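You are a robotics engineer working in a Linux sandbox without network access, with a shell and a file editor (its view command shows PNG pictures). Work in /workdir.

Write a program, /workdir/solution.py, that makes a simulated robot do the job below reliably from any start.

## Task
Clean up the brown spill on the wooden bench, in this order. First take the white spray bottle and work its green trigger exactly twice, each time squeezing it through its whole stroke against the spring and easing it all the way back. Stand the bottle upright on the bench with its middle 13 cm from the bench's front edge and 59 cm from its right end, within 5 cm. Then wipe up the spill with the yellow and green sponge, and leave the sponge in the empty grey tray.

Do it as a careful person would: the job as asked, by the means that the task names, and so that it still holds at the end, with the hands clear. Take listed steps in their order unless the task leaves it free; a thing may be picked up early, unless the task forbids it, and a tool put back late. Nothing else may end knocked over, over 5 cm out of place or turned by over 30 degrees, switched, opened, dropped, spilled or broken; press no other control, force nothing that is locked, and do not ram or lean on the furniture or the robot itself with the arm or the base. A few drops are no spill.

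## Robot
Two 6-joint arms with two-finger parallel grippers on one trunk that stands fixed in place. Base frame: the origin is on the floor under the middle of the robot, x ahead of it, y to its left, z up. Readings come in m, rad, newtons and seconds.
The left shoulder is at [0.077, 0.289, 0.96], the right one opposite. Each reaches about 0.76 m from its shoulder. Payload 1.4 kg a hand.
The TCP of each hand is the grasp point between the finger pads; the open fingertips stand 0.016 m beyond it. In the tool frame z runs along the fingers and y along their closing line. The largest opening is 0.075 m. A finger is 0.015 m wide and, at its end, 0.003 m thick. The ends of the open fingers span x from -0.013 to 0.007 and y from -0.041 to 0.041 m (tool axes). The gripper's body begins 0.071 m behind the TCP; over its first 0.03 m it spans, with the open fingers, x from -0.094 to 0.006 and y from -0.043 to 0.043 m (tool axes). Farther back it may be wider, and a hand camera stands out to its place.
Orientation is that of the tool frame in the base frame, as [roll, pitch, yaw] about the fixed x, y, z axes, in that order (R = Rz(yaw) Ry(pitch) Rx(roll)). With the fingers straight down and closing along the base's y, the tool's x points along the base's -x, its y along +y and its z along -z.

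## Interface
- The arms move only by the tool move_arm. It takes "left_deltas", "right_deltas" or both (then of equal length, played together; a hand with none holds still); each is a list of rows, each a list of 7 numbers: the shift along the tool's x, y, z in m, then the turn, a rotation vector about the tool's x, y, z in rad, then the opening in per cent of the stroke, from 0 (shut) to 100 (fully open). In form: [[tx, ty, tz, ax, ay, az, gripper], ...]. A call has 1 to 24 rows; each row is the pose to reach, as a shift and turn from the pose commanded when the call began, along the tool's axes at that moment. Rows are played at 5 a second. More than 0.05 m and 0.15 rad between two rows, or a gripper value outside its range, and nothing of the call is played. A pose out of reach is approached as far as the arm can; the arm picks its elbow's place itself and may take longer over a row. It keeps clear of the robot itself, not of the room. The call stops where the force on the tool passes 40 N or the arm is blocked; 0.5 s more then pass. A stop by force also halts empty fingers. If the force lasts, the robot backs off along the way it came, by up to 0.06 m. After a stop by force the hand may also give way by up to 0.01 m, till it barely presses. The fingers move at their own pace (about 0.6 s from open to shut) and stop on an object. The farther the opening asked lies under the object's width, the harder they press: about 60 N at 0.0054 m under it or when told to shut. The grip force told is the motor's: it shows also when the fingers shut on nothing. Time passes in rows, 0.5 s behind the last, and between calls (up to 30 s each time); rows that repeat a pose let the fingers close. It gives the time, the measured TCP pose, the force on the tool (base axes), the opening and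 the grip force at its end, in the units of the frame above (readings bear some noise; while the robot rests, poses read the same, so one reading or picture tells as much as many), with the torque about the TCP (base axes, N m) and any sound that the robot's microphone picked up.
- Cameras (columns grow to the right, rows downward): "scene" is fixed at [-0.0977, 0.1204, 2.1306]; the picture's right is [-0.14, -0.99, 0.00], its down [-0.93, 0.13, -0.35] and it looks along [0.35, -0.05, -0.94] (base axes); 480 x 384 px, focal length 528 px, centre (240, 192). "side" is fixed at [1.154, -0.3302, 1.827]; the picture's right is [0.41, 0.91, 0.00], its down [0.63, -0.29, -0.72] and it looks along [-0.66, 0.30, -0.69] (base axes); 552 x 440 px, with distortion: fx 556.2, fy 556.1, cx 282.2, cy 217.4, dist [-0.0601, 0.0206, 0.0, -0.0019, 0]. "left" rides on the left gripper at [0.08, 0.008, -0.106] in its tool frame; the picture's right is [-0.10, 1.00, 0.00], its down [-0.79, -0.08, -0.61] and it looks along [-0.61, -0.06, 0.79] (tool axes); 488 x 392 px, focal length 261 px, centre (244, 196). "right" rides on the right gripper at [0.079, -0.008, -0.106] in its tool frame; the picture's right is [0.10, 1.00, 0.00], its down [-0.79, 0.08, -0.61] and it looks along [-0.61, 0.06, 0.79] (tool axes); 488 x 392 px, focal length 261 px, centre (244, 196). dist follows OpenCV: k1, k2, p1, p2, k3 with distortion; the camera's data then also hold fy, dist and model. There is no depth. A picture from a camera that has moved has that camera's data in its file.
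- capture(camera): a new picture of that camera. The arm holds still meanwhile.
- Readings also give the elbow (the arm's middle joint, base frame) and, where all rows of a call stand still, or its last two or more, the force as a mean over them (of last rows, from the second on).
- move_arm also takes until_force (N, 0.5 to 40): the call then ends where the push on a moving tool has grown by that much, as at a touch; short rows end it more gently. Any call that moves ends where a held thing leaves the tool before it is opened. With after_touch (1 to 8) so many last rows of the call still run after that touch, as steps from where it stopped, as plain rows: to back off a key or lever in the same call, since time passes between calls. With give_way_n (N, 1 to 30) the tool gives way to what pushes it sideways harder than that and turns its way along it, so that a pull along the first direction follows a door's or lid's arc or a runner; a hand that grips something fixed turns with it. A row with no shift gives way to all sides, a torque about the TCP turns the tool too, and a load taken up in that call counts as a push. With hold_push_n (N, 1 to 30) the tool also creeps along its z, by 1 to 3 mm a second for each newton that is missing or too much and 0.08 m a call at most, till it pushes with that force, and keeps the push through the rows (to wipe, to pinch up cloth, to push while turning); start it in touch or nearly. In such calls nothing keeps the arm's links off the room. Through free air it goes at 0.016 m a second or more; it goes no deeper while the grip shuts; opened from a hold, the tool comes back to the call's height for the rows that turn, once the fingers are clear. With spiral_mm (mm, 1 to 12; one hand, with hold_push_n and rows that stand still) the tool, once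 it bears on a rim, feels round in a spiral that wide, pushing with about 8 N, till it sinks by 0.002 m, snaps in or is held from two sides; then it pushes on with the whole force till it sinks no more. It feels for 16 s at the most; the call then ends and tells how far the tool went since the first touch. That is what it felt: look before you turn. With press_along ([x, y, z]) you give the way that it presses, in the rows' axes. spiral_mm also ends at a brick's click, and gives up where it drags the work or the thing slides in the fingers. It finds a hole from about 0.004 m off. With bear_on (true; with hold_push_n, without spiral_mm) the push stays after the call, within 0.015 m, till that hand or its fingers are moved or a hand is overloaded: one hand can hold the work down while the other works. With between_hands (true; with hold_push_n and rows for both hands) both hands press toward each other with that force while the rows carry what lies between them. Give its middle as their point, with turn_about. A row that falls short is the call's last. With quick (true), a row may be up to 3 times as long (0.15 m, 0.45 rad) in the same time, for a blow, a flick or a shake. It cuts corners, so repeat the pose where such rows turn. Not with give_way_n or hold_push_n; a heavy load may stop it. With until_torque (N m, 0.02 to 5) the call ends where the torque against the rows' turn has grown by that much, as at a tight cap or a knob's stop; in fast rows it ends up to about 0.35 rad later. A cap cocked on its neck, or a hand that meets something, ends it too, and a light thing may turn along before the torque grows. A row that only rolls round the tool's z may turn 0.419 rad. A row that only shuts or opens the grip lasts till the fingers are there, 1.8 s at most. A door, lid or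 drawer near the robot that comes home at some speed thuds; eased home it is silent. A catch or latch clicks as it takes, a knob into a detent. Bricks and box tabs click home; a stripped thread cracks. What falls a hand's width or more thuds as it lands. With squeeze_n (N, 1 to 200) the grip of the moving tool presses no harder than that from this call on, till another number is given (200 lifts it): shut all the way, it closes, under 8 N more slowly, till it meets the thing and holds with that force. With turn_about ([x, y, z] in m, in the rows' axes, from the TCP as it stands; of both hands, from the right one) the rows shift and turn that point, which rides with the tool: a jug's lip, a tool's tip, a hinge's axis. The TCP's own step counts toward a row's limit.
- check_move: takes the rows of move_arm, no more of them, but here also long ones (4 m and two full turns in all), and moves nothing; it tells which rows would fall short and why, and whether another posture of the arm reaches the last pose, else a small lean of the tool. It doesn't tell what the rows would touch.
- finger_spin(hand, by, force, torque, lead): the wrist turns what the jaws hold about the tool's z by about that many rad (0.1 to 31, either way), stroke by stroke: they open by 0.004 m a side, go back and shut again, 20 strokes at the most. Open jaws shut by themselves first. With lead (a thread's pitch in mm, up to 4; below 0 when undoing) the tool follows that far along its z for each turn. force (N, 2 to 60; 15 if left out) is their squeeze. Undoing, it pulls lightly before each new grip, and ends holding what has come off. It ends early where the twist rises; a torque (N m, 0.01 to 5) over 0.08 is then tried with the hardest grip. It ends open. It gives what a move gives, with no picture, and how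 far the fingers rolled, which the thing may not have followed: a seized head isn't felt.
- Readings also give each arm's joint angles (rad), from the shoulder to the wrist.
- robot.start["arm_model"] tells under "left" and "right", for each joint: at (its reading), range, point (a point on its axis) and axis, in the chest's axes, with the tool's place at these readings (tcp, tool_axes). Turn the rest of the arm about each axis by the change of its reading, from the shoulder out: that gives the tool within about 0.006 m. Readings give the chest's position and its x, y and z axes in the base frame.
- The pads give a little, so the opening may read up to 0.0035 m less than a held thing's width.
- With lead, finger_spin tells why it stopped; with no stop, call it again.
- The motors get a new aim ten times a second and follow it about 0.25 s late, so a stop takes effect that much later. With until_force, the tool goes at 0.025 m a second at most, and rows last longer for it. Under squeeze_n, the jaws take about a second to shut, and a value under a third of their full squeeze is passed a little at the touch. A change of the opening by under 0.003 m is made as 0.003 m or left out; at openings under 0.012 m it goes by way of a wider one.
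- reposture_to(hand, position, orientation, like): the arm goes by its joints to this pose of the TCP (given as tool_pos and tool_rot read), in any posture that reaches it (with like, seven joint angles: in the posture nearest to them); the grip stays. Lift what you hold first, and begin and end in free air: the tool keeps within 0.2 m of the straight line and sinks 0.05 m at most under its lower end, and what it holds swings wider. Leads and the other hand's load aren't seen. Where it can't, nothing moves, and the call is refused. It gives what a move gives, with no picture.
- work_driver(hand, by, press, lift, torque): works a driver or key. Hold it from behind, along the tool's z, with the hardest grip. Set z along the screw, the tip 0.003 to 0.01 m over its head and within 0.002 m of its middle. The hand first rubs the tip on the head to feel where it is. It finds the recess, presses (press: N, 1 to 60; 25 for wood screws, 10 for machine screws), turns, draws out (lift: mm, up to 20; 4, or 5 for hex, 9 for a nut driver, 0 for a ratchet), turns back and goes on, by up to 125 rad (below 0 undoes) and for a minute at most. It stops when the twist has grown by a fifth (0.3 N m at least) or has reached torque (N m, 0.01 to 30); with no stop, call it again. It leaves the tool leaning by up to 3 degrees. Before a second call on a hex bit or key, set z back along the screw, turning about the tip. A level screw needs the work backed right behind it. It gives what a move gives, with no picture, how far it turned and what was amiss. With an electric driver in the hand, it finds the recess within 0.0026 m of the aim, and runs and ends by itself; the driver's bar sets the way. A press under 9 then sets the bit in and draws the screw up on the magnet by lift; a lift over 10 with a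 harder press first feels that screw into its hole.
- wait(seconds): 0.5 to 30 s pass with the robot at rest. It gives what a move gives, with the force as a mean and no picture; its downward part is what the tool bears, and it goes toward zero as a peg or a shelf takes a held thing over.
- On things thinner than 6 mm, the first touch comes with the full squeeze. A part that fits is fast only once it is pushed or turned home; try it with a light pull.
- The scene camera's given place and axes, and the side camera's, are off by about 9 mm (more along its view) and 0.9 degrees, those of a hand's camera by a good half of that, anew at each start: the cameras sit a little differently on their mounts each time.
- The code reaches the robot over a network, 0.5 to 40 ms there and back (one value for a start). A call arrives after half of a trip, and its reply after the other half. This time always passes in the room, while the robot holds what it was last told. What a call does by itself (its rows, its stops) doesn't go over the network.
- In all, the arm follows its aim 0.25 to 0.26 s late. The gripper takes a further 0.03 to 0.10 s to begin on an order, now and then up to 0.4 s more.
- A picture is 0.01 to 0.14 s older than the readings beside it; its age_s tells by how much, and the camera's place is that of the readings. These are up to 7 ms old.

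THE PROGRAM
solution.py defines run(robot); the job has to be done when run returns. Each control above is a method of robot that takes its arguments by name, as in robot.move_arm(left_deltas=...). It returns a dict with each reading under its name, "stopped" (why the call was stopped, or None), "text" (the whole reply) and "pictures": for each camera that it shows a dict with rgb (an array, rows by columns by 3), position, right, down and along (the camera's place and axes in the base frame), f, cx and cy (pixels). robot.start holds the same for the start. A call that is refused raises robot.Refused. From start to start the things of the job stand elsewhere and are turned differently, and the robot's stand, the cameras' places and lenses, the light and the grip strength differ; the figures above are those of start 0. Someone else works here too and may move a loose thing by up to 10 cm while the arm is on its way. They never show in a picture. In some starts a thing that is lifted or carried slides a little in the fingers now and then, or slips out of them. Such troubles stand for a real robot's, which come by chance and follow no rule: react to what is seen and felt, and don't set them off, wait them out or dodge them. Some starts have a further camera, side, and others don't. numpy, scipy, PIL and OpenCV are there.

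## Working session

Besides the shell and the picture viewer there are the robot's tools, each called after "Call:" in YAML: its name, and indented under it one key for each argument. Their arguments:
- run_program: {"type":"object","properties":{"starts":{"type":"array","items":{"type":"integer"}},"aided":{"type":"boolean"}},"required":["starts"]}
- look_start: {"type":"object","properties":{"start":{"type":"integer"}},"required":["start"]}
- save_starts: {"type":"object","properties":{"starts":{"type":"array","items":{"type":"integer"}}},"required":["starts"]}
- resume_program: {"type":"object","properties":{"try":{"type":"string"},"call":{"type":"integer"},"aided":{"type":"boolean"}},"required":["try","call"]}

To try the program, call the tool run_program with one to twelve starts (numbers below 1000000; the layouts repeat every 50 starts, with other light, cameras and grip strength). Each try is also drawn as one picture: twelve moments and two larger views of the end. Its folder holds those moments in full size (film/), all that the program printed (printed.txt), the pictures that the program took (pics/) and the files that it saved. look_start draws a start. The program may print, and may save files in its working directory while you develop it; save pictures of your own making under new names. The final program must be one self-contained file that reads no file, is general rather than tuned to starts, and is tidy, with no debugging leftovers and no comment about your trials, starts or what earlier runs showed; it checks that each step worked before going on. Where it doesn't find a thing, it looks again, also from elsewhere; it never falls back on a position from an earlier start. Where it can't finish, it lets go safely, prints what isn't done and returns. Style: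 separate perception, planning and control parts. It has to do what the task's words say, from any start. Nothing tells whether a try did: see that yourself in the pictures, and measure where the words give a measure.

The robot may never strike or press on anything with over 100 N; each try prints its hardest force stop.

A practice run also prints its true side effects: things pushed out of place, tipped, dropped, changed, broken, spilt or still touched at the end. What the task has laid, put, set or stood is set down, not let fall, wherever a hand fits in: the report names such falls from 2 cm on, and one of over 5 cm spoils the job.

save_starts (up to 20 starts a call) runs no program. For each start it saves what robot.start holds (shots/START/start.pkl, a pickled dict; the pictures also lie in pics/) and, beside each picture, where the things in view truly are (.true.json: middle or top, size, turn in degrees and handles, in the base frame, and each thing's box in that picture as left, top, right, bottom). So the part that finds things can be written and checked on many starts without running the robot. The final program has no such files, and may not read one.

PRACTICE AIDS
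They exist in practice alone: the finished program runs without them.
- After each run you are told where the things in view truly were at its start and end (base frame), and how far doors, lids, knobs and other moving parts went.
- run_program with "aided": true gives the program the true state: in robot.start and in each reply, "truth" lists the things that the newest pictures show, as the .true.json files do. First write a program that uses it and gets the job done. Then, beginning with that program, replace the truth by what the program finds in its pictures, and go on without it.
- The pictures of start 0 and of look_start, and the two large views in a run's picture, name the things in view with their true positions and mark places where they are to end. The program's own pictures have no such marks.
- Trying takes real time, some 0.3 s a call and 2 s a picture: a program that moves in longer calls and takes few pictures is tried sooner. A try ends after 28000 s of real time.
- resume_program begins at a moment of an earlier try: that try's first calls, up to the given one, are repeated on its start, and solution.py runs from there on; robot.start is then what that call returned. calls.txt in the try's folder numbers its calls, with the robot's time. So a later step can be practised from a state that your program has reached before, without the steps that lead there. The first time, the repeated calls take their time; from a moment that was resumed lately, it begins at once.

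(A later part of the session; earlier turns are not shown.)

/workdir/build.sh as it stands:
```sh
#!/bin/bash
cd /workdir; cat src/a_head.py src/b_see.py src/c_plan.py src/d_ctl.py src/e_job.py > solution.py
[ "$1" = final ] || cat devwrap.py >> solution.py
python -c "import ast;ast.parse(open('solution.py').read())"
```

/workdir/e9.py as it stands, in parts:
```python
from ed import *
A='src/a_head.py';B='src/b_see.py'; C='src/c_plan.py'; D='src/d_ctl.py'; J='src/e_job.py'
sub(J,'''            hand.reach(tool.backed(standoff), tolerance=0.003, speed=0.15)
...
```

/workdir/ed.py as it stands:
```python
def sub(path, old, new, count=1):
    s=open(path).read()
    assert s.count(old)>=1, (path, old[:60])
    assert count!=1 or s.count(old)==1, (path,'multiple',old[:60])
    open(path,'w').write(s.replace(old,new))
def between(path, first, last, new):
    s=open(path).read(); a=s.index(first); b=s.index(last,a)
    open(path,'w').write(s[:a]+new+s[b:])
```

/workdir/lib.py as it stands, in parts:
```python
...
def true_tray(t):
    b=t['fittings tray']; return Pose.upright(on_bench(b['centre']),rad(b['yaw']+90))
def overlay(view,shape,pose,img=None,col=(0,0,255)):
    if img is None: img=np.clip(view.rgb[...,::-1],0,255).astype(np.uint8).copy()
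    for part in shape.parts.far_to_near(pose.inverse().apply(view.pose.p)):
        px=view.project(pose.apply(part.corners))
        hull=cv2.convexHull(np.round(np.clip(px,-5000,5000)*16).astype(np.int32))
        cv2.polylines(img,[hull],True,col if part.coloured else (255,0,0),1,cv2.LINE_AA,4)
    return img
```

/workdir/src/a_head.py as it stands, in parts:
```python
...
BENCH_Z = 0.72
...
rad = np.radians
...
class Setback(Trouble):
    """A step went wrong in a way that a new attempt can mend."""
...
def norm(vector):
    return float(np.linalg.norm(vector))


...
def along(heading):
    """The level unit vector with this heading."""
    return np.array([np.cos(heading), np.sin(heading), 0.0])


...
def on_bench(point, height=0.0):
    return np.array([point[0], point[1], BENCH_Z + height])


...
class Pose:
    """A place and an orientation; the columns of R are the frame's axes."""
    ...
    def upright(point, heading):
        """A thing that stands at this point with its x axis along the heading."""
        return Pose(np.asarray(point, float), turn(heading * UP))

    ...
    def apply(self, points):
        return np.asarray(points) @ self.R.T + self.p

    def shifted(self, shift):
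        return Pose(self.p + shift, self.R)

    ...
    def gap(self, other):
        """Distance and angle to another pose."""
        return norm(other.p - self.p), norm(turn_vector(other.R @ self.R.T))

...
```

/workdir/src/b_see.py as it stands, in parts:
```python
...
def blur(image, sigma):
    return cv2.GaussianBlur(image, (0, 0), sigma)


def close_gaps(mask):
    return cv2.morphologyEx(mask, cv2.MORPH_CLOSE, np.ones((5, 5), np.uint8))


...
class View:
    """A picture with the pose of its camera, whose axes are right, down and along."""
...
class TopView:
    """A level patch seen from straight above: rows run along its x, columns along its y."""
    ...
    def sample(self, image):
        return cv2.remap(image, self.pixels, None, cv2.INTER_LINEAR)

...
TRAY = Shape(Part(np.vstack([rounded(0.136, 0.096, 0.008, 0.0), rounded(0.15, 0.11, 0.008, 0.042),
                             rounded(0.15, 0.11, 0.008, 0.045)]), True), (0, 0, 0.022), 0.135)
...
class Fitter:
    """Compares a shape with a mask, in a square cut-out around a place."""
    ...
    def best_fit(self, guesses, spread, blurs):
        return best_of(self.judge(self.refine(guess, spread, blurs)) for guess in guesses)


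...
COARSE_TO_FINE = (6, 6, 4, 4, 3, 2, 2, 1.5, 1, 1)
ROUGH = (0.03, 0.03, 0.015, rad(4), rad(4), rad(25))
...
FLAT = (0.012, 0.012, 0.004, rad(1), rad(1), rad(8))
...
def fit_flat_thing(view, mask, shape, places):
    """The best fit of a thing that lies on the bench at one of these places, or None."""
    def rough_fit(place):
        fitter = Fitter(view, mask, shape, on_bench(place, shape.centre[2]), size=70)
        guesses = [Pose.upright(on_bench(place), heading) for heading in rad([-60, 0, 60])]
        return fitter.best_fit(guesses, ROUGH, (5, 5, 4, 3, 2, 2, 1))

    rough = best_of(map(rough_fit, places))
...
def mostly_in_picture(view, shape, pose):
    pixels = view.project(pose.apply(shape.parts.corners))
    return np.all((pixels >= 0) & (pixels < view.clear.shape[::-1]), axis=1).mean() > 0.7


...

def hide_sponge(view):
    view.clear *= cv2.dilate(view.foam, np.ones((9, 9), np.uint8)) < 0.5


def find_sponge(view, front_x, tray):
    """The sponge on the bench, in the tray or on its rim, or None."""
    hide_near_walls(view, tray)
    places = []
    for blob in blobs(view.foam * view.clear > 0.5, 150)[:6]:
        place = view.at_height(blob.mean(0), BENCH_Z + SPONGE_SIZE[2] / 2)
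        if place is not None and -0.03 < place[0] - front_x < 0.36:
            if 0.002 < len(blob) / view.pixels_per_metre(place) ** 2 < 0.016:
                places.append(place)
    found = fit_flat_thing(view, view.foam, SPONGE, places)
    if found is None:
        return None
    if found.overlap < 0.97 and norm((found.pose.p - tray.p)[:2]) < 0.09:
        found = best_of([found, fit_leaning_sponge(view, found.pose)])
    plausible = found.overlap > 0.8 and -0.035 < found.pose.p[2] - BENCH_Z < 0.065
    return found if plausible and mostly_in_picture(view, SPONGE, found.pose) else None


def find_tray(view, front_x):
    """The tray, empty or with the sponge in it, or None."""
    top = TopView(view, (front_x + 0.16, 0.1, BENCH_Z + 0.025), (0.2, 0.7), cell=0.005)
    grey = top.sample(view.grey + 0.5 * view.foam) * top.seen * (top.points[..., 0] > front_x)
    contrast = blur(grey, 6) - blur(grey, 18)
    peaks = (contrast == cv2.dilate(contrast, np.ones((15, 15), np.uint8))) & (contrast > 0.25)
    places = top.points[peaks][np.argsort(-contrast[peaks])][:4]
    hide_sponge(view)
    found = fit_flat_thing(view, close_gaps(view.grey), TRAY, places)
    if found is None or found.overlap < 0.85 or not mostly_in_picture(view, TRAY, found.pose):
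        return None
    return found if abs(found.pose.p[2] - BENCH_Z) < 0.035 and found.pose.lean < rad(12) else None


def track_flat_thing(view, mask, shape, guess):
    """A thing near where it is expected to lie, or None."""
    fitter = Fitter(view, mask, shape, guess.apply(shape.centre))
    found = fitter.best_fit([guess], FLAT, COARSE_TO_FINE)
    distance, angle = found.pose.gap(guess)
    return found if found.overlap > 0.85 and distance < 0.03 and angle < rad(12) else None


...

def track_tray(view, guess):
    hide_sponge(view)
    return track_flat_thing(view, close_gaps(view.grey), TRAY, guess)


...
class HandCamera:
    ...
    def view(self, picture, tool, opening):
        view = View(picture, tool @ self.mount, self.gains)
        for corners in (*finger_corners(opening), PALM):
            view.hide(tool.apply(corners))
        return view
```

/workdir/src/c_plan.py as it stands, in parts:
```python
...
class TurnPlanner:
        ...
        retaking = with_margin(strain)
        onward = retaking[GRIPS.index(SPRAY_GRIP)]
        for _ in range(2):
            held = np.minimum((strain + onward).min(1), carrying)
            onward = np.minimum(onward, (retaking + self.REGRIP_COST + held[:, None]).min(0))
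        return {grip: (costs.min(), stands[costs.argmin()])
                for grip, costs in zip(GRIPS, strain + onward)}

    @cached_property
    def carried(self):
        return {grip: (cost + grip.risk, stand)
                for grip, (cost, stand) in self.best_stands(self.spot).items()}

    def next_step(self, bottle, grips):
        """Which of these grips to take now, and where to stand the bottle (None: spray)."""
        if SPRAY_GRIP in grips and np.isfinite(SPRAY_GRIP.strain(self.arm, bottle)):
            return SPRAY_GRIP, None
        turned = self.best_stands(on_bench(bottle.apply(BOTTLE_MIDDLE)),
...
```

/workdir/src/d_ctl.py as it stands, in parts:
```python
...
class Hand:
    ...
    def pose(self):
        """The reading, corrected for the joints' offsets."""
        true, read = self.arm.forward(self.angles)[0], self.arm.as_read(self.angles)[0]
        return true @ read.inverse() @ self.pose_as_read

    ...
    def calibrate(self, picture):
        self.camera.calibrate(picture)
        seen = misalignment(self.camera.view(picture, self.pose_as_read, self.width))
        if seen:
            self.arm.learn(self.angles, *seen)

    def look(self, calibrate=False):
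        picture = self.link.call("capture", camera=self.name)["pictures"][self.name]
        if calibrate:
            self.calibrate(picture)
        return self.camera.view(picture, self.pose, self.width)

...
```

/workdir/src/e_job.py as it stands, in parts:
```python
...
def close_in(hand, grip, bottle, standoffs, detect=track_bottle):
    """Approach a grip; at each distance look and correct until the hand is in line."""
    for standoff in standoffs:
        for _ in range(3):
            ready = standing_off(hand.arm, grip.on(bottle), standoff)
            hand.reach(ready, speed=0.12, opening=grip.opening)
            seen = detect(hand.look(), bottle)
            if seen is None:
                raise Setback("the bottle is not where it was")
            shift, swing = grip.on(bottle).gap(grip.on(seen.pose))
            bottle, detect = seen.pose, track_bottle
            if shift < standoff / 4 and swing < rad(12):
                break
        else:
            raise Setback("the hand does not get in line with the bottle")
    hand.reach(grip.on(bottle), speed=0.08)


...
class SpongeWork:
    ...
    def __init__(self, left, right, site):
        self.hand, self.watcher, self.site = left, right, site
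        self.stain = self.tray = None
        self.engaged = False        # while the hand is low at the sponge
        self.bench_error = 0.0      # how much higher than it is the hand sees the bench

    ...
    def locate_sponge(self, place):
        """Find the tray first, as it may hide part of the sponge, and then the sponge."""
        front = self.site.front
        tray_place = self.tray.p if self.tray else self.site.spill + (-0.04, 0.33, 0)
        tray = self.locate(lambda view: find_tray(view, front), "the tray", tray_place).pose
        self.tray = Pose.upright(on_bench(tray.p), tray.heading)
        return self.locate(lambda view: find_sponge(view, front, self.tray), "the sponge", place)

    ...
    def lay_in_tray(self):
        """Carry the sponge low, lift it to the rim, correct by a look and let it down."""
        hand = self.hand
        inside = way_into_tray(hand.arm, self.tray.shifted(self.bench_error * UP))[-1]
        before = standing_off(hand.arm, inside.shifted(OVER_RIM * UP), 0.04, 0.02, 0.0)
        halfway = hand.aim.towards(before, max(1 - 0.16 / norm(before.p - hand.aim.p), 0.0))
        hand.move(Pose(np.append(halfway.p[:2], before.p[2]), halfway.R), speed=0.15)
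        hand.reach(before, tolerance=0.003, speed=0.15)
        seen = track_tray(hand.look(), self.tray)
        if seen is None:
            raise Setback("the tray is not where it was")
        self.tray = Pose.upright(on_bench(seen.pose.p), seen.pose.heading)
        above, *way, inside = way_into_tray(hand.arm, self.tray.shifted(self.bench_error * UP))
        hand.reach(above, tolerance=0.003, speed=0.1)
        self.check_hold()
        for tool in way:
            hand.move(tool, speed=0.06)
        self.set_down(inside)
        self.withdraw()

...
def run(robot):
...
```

View /workdir/v/b.png

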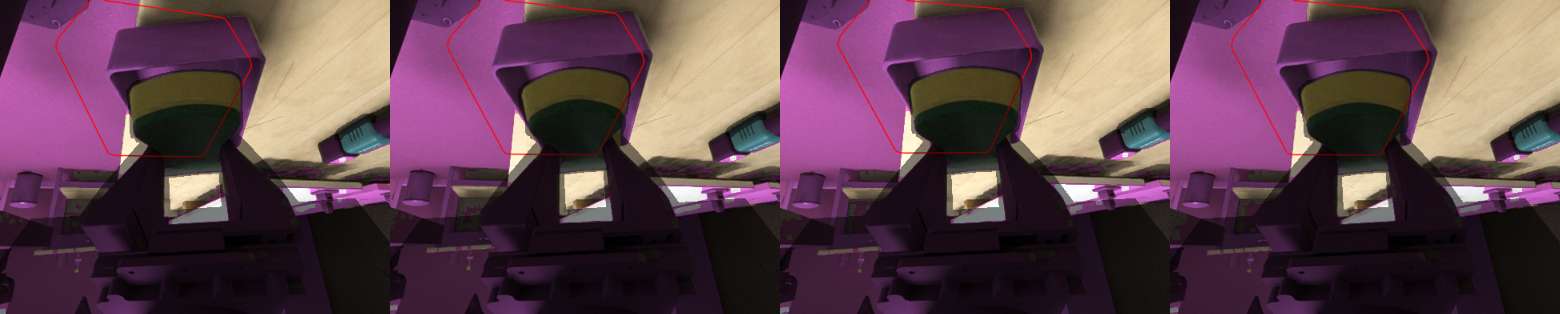

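```bash
cd /workdir; cat > e10.py <<'E'
from ed import *
A='src/a_head.py';B='src/b_see.py'; C='src/c_plan.py'; D='src/d_ctl.py'; J='src/e_job.py'
between(B,'def hide_sponge','def find_sponge','''def tray_mask(view, front_x):
    """What is grey; the sponge is disregarded, and so is the floor, which is grey as well."""
    view.clear *= cv2.dilate(view.foam, np.ones((9, 9), np.uint8)) < 0.5
    view.hide_beyond(on_bench((front_x + 0.015, 0)), (0, 1, 0))
    return close_gaps(view.grey)


''')
sub(B,'''    @cached_property
    def chroma(self):''','''    def hide_beyond(self, point, direction):
        """Disregard what is seen past an edge that has the bench on its right."""
        normal = np.cross(direction, point - self.pose.p) @ self.pose.R
        rows, columns = np.indices(self.clear.shape)
        offset = normal[2] * self.focal - normal[:2] @ self.centre
        self.clear *= normal[0] * columns + normal[1] * rows + offset < 0

    @cached_property
    def chroma(self):''')
sub(B,'''    hide_sponge(view)
    found = fit_flat_thing(view, close_gaps(view.grey), TRAY, places)
''','''    found = fit_flat_thing(view, tray_mask(view, front_x), TRAY, places)
''')
sub(B,'''def track_tray(view, guess):
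    hide_sponge(view)
    return track_flat_thing(view, close_gaps(view.grey), TRAY, guess)
''','''def track_tray(view, guess, front_x):
    return track_flat_thing(view, tray_mask(view, front_x), TRAY, guess)
''')
sub(J,'track_tray(hand.look(), self.tray)','track_tray(hand.look(), self.tray, self.site.front)')
E
python e10.py; cat > t42.py <<'E'
from lib import *
import json
from multiprocessing import Pool
def unview(v):
    V=View({'rgb':v[3],'f':v[5],'cx':v[6][0]+.5,'cy':v[6][1]+.5},Pose(v[1],v[2])); V.rgb=np.float32(v[3]); V.clear=v[4].astype(np.float32); return V
def truth(s):
    d={}
    for f in glob.glob(f'shots/{s}/**/*.true.json',recursive=True):
        j=json.load(open(f)); j=j if isinstance(j,list) else j.get('things',j)
        for t in j: d.setdefault(t['name'],t)
    return d
def do(run):
    notes=pickle.load(open(run+'/notes.pkl','rb')); T=true_tray(truth(int(run.split('start')[1])%50))
    front=[x for x in notes if x[1]=='find_tray'][0][2][1]; s=run[5:]
    for i,n,a,o in [x for x in notes if x[1]=='find_tray'][:2]:
        f=find_tray(unview(a[0]),front); s+=' | find '+('NONE' if f is None else 'o %.2f %s'%(f.overlap,np.round(1000*(f.pose.p-T.p)).astype(int)))+(' was %.2f %s'%(o[3],np.round(1000*(o[1]-T.p)).astype(int)) if o else ' was NONE')
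    i,n,a,o=[x for x in notes if x[1]=='track_tray'][0]
    V=unview(a[0]); G=Pose(a[1][1],a[1][2]); mask=tray_mask(V,front)
    def fit(G):
        f=Fitter(V,mask,TRAY,G.apply(TRAY.centre)).best_fit([G],FLAT,COARSE_TO_FINE); return f,f.pose.gap(G)
    f,g=fit(G); s+=' | track o %.3f gap %.3f %s'%(f.overlap,g[0],np.round(1000*(f.pose.p-T.p)).astype(int))
    bad=[]
    for d in (0.025,0.045,0.08):
        for h in range(0,360,45):
            f2,g=fit(G.shifted(d*along(rad(h))))
            if g[0]<0.03 and g[1]<rad(12) and norm((f2.pose.p-f.pose.p)[:2])>0.012 and f2.overlap>0.8: bad.append('%.2f/%d'%(f2.overlap,1000*norm((f2.pose.p-f.pose.p)[:2])))
    img=overlay(V,TRAY,f.pose); img[V.clear<0.5]//=2; img[...,1]=np.where(mask>0.5,img[...,1]//2,img[...,1])
    return s+' bad '+' '.join(bad), cv2.resize(img[:250],None,fx=.65,fy=.65)
if __name__=='__main__':
    cv2.setNumThreads(1); ims=[]
    for s,im in Pool(2).map(do,sys.argv[1:]): print(s); ims.append(im)
    while len(ims)%5: ims.append(ims[0]*0)
    cv2.imwrite('v/a.png',np.vstack([np.hstack(ims[i:i+5]) for i in range(0,len(ims),5)]))
E
OMP_NUM_THREADS=1 python t42.py runs/032_* runs/035_*
```

```text
032_start100 | find o 0.98 [-3  2 10] was 0.98 [-4  2 11] | find o 0.98 [-3  7  5] was 0.98 [-3  7  5] | track o 0.953 gap 0.004 [-4 11  0] bad 
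032_start101 | find o 0.98 [2 2 1] was 0.98 [1 2 1] | find o 0.98 [-2  3  1] was 0.98 [-2  3  0] | track o 0.949 gap 0.003 [ 0  4 -2] bad 
032_start102 | find o 0.98 [ 1 -2 -3] was 0.98 [ 1 -2 -4] | find o 0.98 [ 1 -4  3] was 0.98 [ 1 -4  3] | track o 0.934 gap 0.007 [5 2 3] bad 
032_start103 | find o 0.98 [0 1 3] was 0.98 [0 1 3] | find o 0.98 [3 2 0] was 0.98 [3 2 0] | track o 0.903 gap 0.002 [ 4  2 -1] bad 
032_start104 | find o 0.97 [3 3 2] was 0.98 [2 3 2] | find o 0.98 [ 3  3 -3] was 0.98 [ 3  3 -3] | track o 0.920 gap 0.002 [ 3  3 -2] bad 
032_start105 | find o 0.98 [-2  0  2] was 0.98 [-3  0  2] | find o 0.98 [-2  1  2] was 0.98 [-1  1  2] | track o 0.970 gap 0.004 [1 3 0] bad 
032_start106 | find o 0.96 [-1  1  2] was 0.96 [0 1 1] | find o 0.98 [-1  2  4] was 0.98 [-1  2  4] | track o 0.902 gap 0.005 [3 5 3] bad 
032_start107 | find o 0.99 [ 1  2 -3] was 0.99 [ 0  2 -3] | find o 0.99 [ 3 -1 -3] was 0.98 [-1 -1 -2] | track o 0.981 gap 0.003 [ 1  1 -2] bad 0.96/19 0.95/26 0.95/18 0.94/33 0.94/46 0.93/81
032_start108 | find o 0.98 [ 0  1 -2] was 0.98 [ 1  1 -3] | find o 0.98 [ 3  0 -2] was 0.98 [ 3  0 -2] | track o 0.957 gap 0.002 [ 1  1 -1] bad 
032_start109 | find o 0.98 [ 1  0 -4] was 0.98 [ 1  0 -4] | find o 0.98 [5 0 4] was 0.98 [5 0 4] | track o 0.905 gap 0.009 [8 6 5] bad 
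032_start110 | find o 0.97 [ 1  4 -3] was 0.97 [ 1  4 -3] | find o 0.97 [ 1  3 -4] was 0.97 [ 1  4 -3] | track o 0.920 gap 0.002 [ 1  4 -2] bad 
032_start111 | find o 0.94 [ -2   7 -11] was 0.94 [ -3   7 -10] | find o 0.95 [7 5 2] was 0.95 [5 5 3] | track o 0.860 gap 0.020 [21 -6  2] bad 
035_start112 | find o 0.99 [ 2  2 -5] was 0.99 [ 2  2 -6] | find o 0.99 [ 3  0 -4] was 0.98 [ 2  1 -3] | track o 0.971 gap 0.002 [ 0 -1  0] bad 
035_start113 | find o 0.98 [8 7 9] was 0.98 [7 7 9] | find o 0.99 [6 1 2] was 0.99 [5 1 2] | track o 0.949 gap 0.003 [ 3  2 -1] bad 
035_start114 | find o 0.98 [2 1 3] was 0.98 [2 1 3] | find o 0.98 [ 0  1 -1] was 0.98 [ 0  1 -1] | track o 0.918 gap 0.003 [ 1  3 -2] bad 
035_start115 | find NONE was 0.99 [ 9 -6  2] | find o 0.98 [4 2 0] was 0.98 [5 2 0] | track o 0.913 gap 0.002 [ 5  3 -1] bad 
035_start116 | find o 0.98 [ 5 10  8] was 0.98 [ 4 10  8] | find o 0.98 [3 1 1] was 0.98 [2 1 1] | track o 0.945 gap 0.002 [ 3  2 -2] bad 
035_start117 | find o 0.98 [-3  4 -4] was 0.98 [-3  4 -4] | find o 0.98 [-2  1 -3] was 0.98 [-2  0 -3] | track o 0.933 gap 0.002 [-2  2 -2] bad 
035_start118 | find o 0.98 [3 3 6] was 0.98 [4 3 6] | find o 0.99 [ 2  7 -2] was 0.99 [ 1  7 -2] | track o 0.954 gap 0.004 [-1  6 -3] bad 
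035_start119 | find o 0.99 [ -6  -1 -11] was 0.98 [ -6  -1 -11] | find o 0.99 [-4 -1 -6] was 0.98 [-4 -1 -6] | track o 0.913 gap 0.004 [-3 -3 -4] bad 
035_start120 | find o 0.98 [ 0 14 10] was 0.98 [ 1 14 10] | find o 0.99 [3 5 0] was 0.99 [ 3  5 -1] | track o 0.939 gap 0.003 [ 1  7 -3] bad 
035_start121 | find o 0.96 [0 2 7] was 0.96 [0 2 8] | find o 0.97 [ 3 -1  1] was 0.97 [ 3 -1  1] | track o 0.909 gap 0.001 [ 2 -1  0] bad 
035_start157 | find o 0.99 [-1  1 -1] was 0.98 [-3  2  0] | find o 0.99 [ 3 -1 -2] was 0.98 [ 0 -1 -2] | track o 0.977 gap 0.003 [ 2  0 -2] bad 0.95/18 0.96/26 0.95/16 0.94/32 0.94/44 0.90/80
035_start161 | find o 0.95 [-3  7 -6] was 0.95 [-2  7 -6] | find o 0.96 [7 6 5] was 0.96 [7 6 5] | track o 0.912 gap 0.006 [8 8 6] bad 
```

View /workdir/v/a.png

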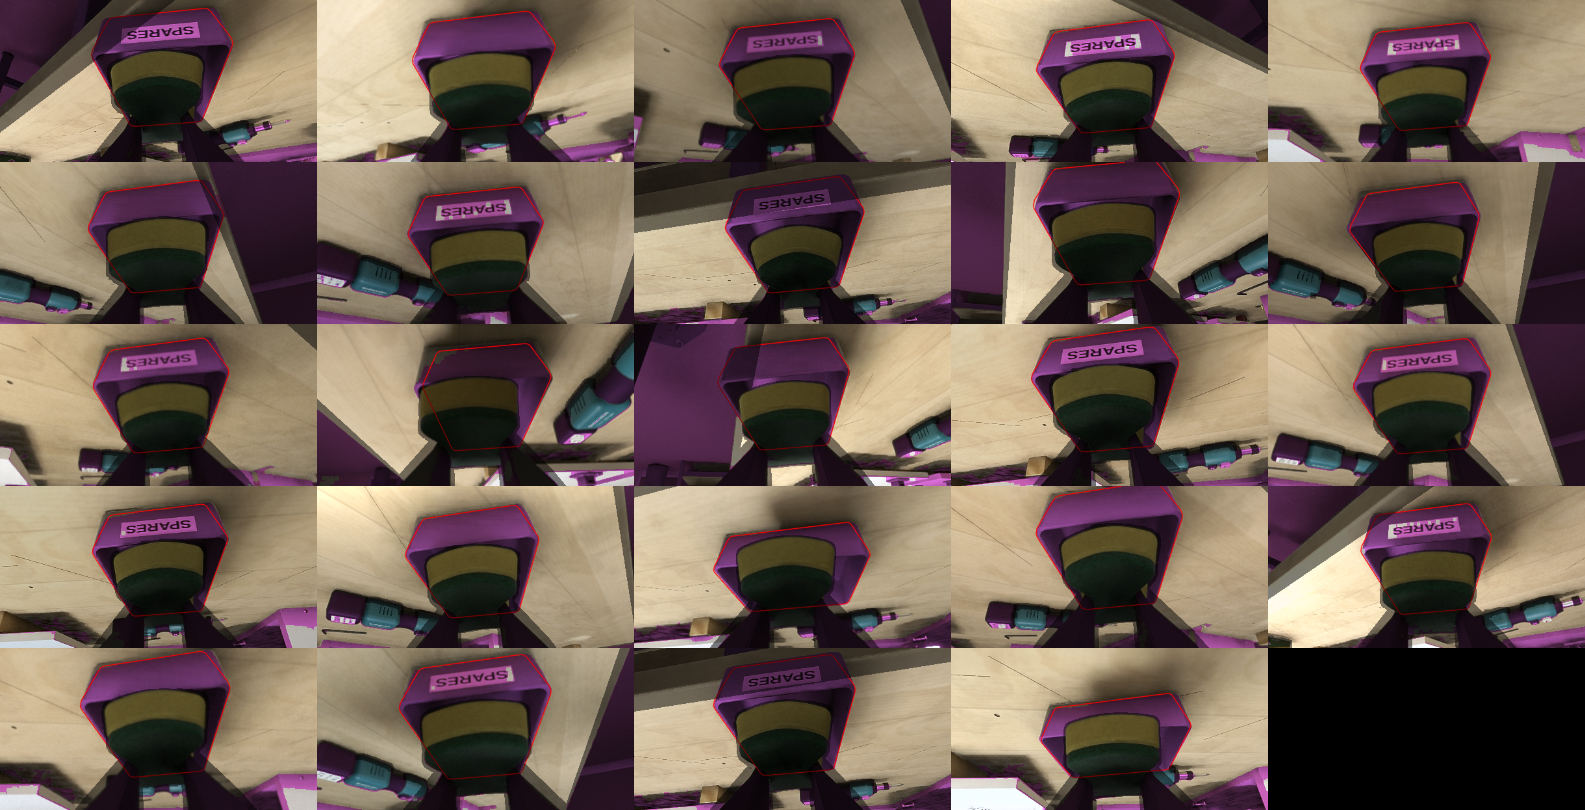

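```bash
cd /workdir; cat > e11.py <<'E'
from ed import *
A='src/a_head.py';B='src/b_see.py'; C='src/c_plan.py'; D='src/d_ctl.py'; J='src/e_job.py'
sub(B,'''        return fitter.best_fit(guesses, ROUGH, (5, 5, 4, 3, 2, 2, 1))
''','''        found = fitter.best_fit(guesses, ROUGH, (5, 5, 4, 3, 2, 2, 1))
        return found if found.evidence > 0.2 * shape.radius ** 2 else None
''')
sub(J,'''        self.engaged = False        # while the hand is low at the sponge
''','''        self.tray_steady = False    # once two searches have found it at the same place
        self.engaged = False        # while the hand is low at the sponge
''')
sub(J,'''        self.tray = Pose.upright(on_bench(tray.p), tray.heading)
''','''        self.tray_steady = self.tray is not None and norm(on_bench(tray.p) - self.tray.p) < 0.015
        self.tray = Pose.upright(on_bench(tray.p), tray.heading)
''')
sub(J,'''        if seen is None:
            raise Setback("the tray is not where it was")
        self.tray = Pose.upright(on_bench(seen.pose.p), seen.pose.heading)
''','''        if seen:
            self.tray = Pose.upright(on_bench(seen.pose.p), seen.pose.heading)
        elif not self.tray_steady:
            raise Setback("the tray is not where it was")
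''')
E
python e11.py; cat > t43.py <<'E'
from lib import *
from multiprocessing import Pool
def unview(v):
    V=View({'rgb':v[3],'f':v[5],'cx':v[6][0]+.5,'cy':v[6][1]+.5},Pose(v[1],v[2])); V.rgb=np.float32(v[3]); V.clear=v[4].astype(np.float32); return V
def do(run):
    out=[]
    try: notes=pickle.load(open(run+'/notes.pkl','rb'))
    except Exception: return out
    for i,n,a,o in notes:
        if n=='find_tray': f=find_tray(unview(a[0]),a[1])
        elif n=='find_sponge' and len(a)>2: f=find_sponge(unview(a[0]),a[1],Pose(a[2][1],a[2][2]))
        else: continue
        out.append((run,i,n,None if f is None else (f.overlap,f.evidence),None if not o else o[3],norm(f.pose.p-o[1]) if f and o else None))
    return out
if __name__=='__main__':
    cv2.setNumThreads(1); R=sum(Pool(2).map(do,sys.argv[1:]),[])
    for r in R:
        if (r[3] is None)!=(r[4] is None) or (r[5] or 0)>0.008 or r[3] is None: print(r)
    for n in ('find_tray','find_sponge'):
        v=np.array([r[3] for r in R if r[2]==n and r[3]]); print(n,len(v),np.sort(v[:,0])[:8],np.sort(v[:,1])[:8]*1e4)
E
OMP_NUM_THREADS=1 python t43.py runs/028_* runs/032_* runs/035_*
```

```text
('runs/028_start36', 124, 'find_sponge', (np.float32(0.9754938), np.float32(0.0028344095)), np.float32(0.95660967), 0.017976909112103468)
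('runs/028_start39', 145, 'find_sponge', (np.float32(0.9768802), np.float32(0.0032263892)), np.float32(0.97217983), 0.011461961585641616)
('runs/028_start43', 116, 'find_tray', None, np.float32(0.96017253), None)
('runs/028_start44', 76, 'find_sponge', None, None, None)
('runs/028_start44', 121, 'find_tray', None, np.float32(0.9491305), None)
('runs/028_start47', 140, 'find_tray', None, np.float32(0.933515), None)
('runs/028_start48', 116, 'find_tray', None, np.float32(0.95683676), None)
('runs/028_start48', 118, 'find_tray', (np.float32(0.8641871), np.float32(0.008950083)), np.float32(0.9604945), 0.44212169192225986)
('runs/032_start101', 118, 'find_tray', None, np.float32(0.95143926), None)
('runs/032_start102', 142, 'find_tray', None, np.float32(0.95078045), None)
('runs/032_start103', 160, 'find_tray', None, np.float32(0.9467438), None)
('runs/032_start104', 122, 'find_tray', None, np.float32(0.95925134), None)
('runs/032_start104', 124, 'find_tray', None, np.float32(0.95195025), None)
('runs/032_start106', 144, 'find_tray', None, np.float32(0.9473035), None)
('runs/032_start108', 146, 'find_tray', None, np.float32(0.95224774), None)
('runs/032_start110', 141, 'find_tray', None, np.float32(0.9341272), None)
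('runs/032_start110', 143, 'find_tray', None, np.float32(0.9295283), None)
('runs/035_start113', 122, 'find_tray', None, np.float32(0.9597372), None)
('runs/035_start115', 116, 'find_tray', None, np.float32(0.9923359), None)
('runs/035_start115', 161, 'find_tray', None, np.float32(0.9534945), None)
('runs/035_start115', 163, 'find_tray', None, np.float32(0.9340567), None)
('runs/035_start116', 120, 'find_tray', None, None, None)
('runs/035_start116', 122, 'find_tray', None, np.float32(0.94800174), None)
('runs/035_start118', 119, 'find_tray', None, np.float32(0.9531398), None)
('runs/035_start119', 142, 'find_tray', None, np.float32(0.9487706), None)
('runs/035_start120', 148, 'find_tray', None, np.float32(0.9790153), None)
('runs/035_start157', 140, 'find_tray', None, np.float32(0.936442), None)
('runs/035_start161', 127, 'find_tray', None, np.float32(0.9503714), None)
find_tray 129 [0.8642 0.9169 0.9376 0.9381 0.9426 0.9455 0.9466 0.9466] [56.5324 73.4814 75.0985 75.9418 77.5022 77.683  79.0477 81.3726]
find_sponge 152 [0.9519 0.9521 0.9529 0.9536 0.9554 0.9563 0.9567 0.9583] [28.3441 30.0947 32.2639 32.4823 33.4192 35.1424 36.1511 36.9405]
```

```bash
cd /workdir; sed -i "s/if n=='find_tray': f=find_tray(unview(a\[0\]),a\[1\])/if n=='find_tray': V=unview(a[0]); V.clear=np.maximum(V.clear,np.float32(cv2.dilate(V.foam,np.ones((11,11),np.uint8))>0.4)); f=find_tray(V,a[1])/" t43.py; OMP_NUM_THREADS=1 python t43.py runs/028_* runs/032_* runs/035_*
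cat > t44.py <<'E'
from lib import *
def unview(v):
    V=View({'rgb':v[3],'f':v[5],'cx':v[6][0]+.5,'cy':v[6][1]+.5},Pose(v[1],v[2])); V.rgb=np.float32(v[3]); V.clear=v[4].astype(np.float32); return V
ims=[]
for arg in sys.argv[1:]:
    run,idx=arg.split(':')
    i,n,a,o=[x for x in pickle.load(open(run+'/notes.pkl','rb')) if x[0]==int(idx)][0]
    view=unview(a[0]); front_x=a[1]; view.clear=np.maximum(view.clear,np.float32(cv2.dilate(view.foam,np.ones((11,11),np.uint8))>0.4))
    top = TopView(view, (front_x + 0.16, 0.1, BENCH_Z + 0.025), (0.2, 0.7), cell=0.005)
    grey = top.sample(view.grey + 0.5 * view.foam) * top.seen * (top.points[..., 0] > front_x)
    contrast = blur(grey, 6) - blur(grey, 18)
    peaks = (contrast == cv2.dilate(contrast, np.ones((15, 15), np.uint8))) & (contrast > 0.25)
    places = top.points[peaks][np.argsort(-contrast[peaks])][:4]; print(arg,places,np.sort(contrast[peaks])[::-1],np.sort(contrast[contrast == cv2.dilate(contrast, np.ones((15, 15), np.uint8))])[::-1][:4])
    mask=tray_mask(view,front_x); img=view.rgb[...,::-1].astype(np.uint8).copy(); img[view.clear<0.5]//=2; img[...,1]=np.where(mask>0.5,img[...,1]//2,img[...,1])
    for p in places:
        f=fit_flat_thing(view,mask,TRAY,[p])
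        if f: print('  ',f.pose.p,np.degrees(f.pose.lean),f.overlap,f.evidence*1e4,mostly_in_picture(view,TRAY,f.pose)); overlay(view,TRAY,f.pose,img)
    ims.append(img)
cv2.imwrite('v/a.png',np.hstack(ims))
E
python t44.py runs/035_start115:116 runs/028_start48:118 runs/035_start116:120
```

```text
('runs/028_start36', 124, 'find_sponge', (np.float32(0.9754938), np.float32(0.0028344095)), np.float32(0.95660967), 0.017976909112103468)
('runs/028_start39', 145, 'find_sponge', (np.float32(0.9768802), np.float32(0.0032263892)), np.float32(0.97217983), 0.011461961585641616)
('runs/028_start44', 76, 'find_sponge', None, None, None)
('runs/035_start115', 116, 'find_tray', None, np.float32(0.9923359), None)
('runs/035_start116', 120, 'find_tray', None, None, None)
find_tray 151 [0.9124 0.9253 0.9283 0.9317 0.9326 0.9349 0.937  0.9386] [34.8875 51.7762 55.7329 62.834  65.0591 70.9182 72.1607 72.866 ]
find_sponge 152 [0.9519 0.9521 0.9529 0.9536 0.9554 0.9563 0.9567 0.9583] [28.3441 30.0947 32.2639 32.4823 33.4192 35.1424 36.1511 36.9405]
runs/035_start115:116 [[ 0.5044  0.33    0.745 ]
 [ 0.5094 -0.45    0.745 ]
 [ 0.5994 -0.555   0.745 ]
 [ 0.5094  0.065   0.745 ]] [0.6146 0.3561 0.3221 0.2929] [0.6146 0.3561 0.3221 0.2929]
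   [0.4726 0.3294 0.7218] 0.7273884942919574 0.99235535 148.4623 False
runs/028_start48:118 [[0.725 0.695 0.745]
 [0.58  0.335 0.745]
 [0.485 0.37  0.745]] [0.5671 0.4211 0.3312] [0.5671 0.4211 0.3312 0.2456]
   [0.7424 0.7184 0.7412] 3.7036955371918117 0.8641871 89.500824 True
   [0.5141 0.3406 0.7178] 0.6194119362862731 0.96121347 88.80639 True
   [0.5141 0.3405 0.7178] 0.759854841663899 0.9607463 86.68874 True
runs/035_start116:120 [[0.672 0.7   0.745]
 [0.672 0.795 0.745]
 [0.672 0.02  0.745]
 [0.672 0.105 0.745]] [0.505  0.4775 0.4345 0.3876 0.3663 0.3644] [0.505  0.4775 0.4345 0.3876]
   [0.6872 0.7186 0.7403] 4.118771760697244 0.77487606 91.30397 True
   [0.6363 0.7504 0.7697] 8.129507730220517 0.71717554 123.23491 True
```

View /workdir/v/a.png

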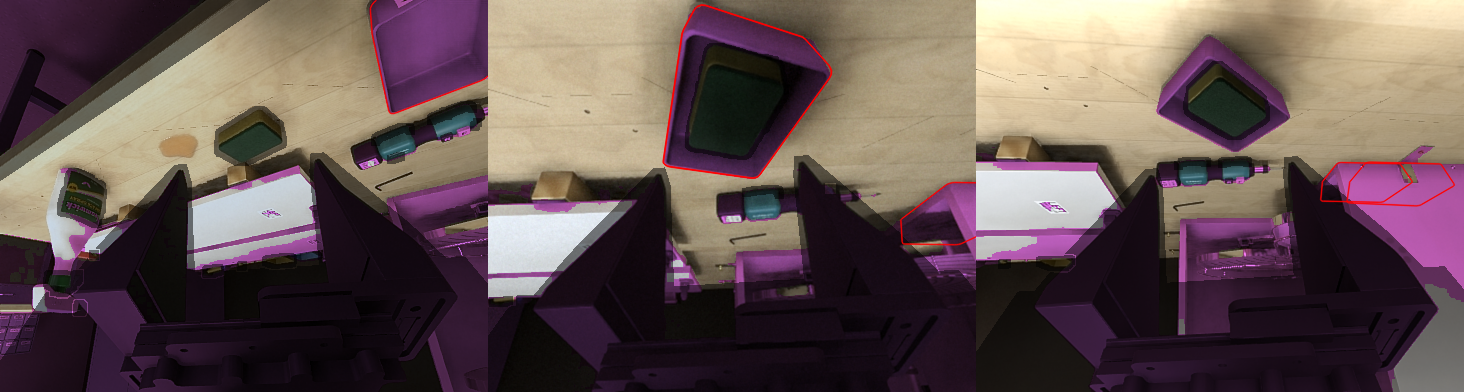

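```bash
cd /workdir; cat > e12.py <<'E'
from ed import *
B='src/b_see.py'
sub(B,'''    places = top.points[peaks][np.argsort(-contrast[peaks])][:4]
''','''    peaks &= top.points[..., 0] < front_x + 0.3
    places = top.points[peaks][np.argsort(-contrast[peaks])][:5]
''')
sub(B,'found.overlap < 0.85 or not','found.overlap < 0.88 or not')
E
python e12.py; OMP_NUM_THREADS=1 python t43.py runs/028_* runs/032_* runs/035_*; ./build.sh
```

```text
('runs/028_start36', 124, 'find_sponge', (np.float32(0.9754938), np.float32(0.0028344095)), np.float32(0.95660967), 0.017976909112103468)
('runs/028_start39', 145, 'find_sponge', (np.float32(0.9768802), np.float32(0.0032263892)), np.float32(0.97217983), 0.011461961585641616)
('runs/028_start44', 76, 'find_sponge', None, None, None)
('runs/035_start115', 116, 'find_tray', None, np.float32(0.9923359), None)
('runs/035_start116', 120, 'find_tray', (np.float32(0.95196545), np.float32(0.0073564635)), None, None)
find_tray 152 [0.9124 0.9253 0.9283 0.9317 0.9326 0.9349 0.937  0.9386] [34.8875 51.7762 55.7329 62.834  65.0591 70.9182 72.1607 72.866 ]
find_sponge 152 [0.9519 0.9521 0.9529 0.9536 0.9554 0.9563 0.9567 0.9583] [28.3441 30.0947 32.2639 32.4823 33.4192 35.1424 36.1511 36.9405]
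```

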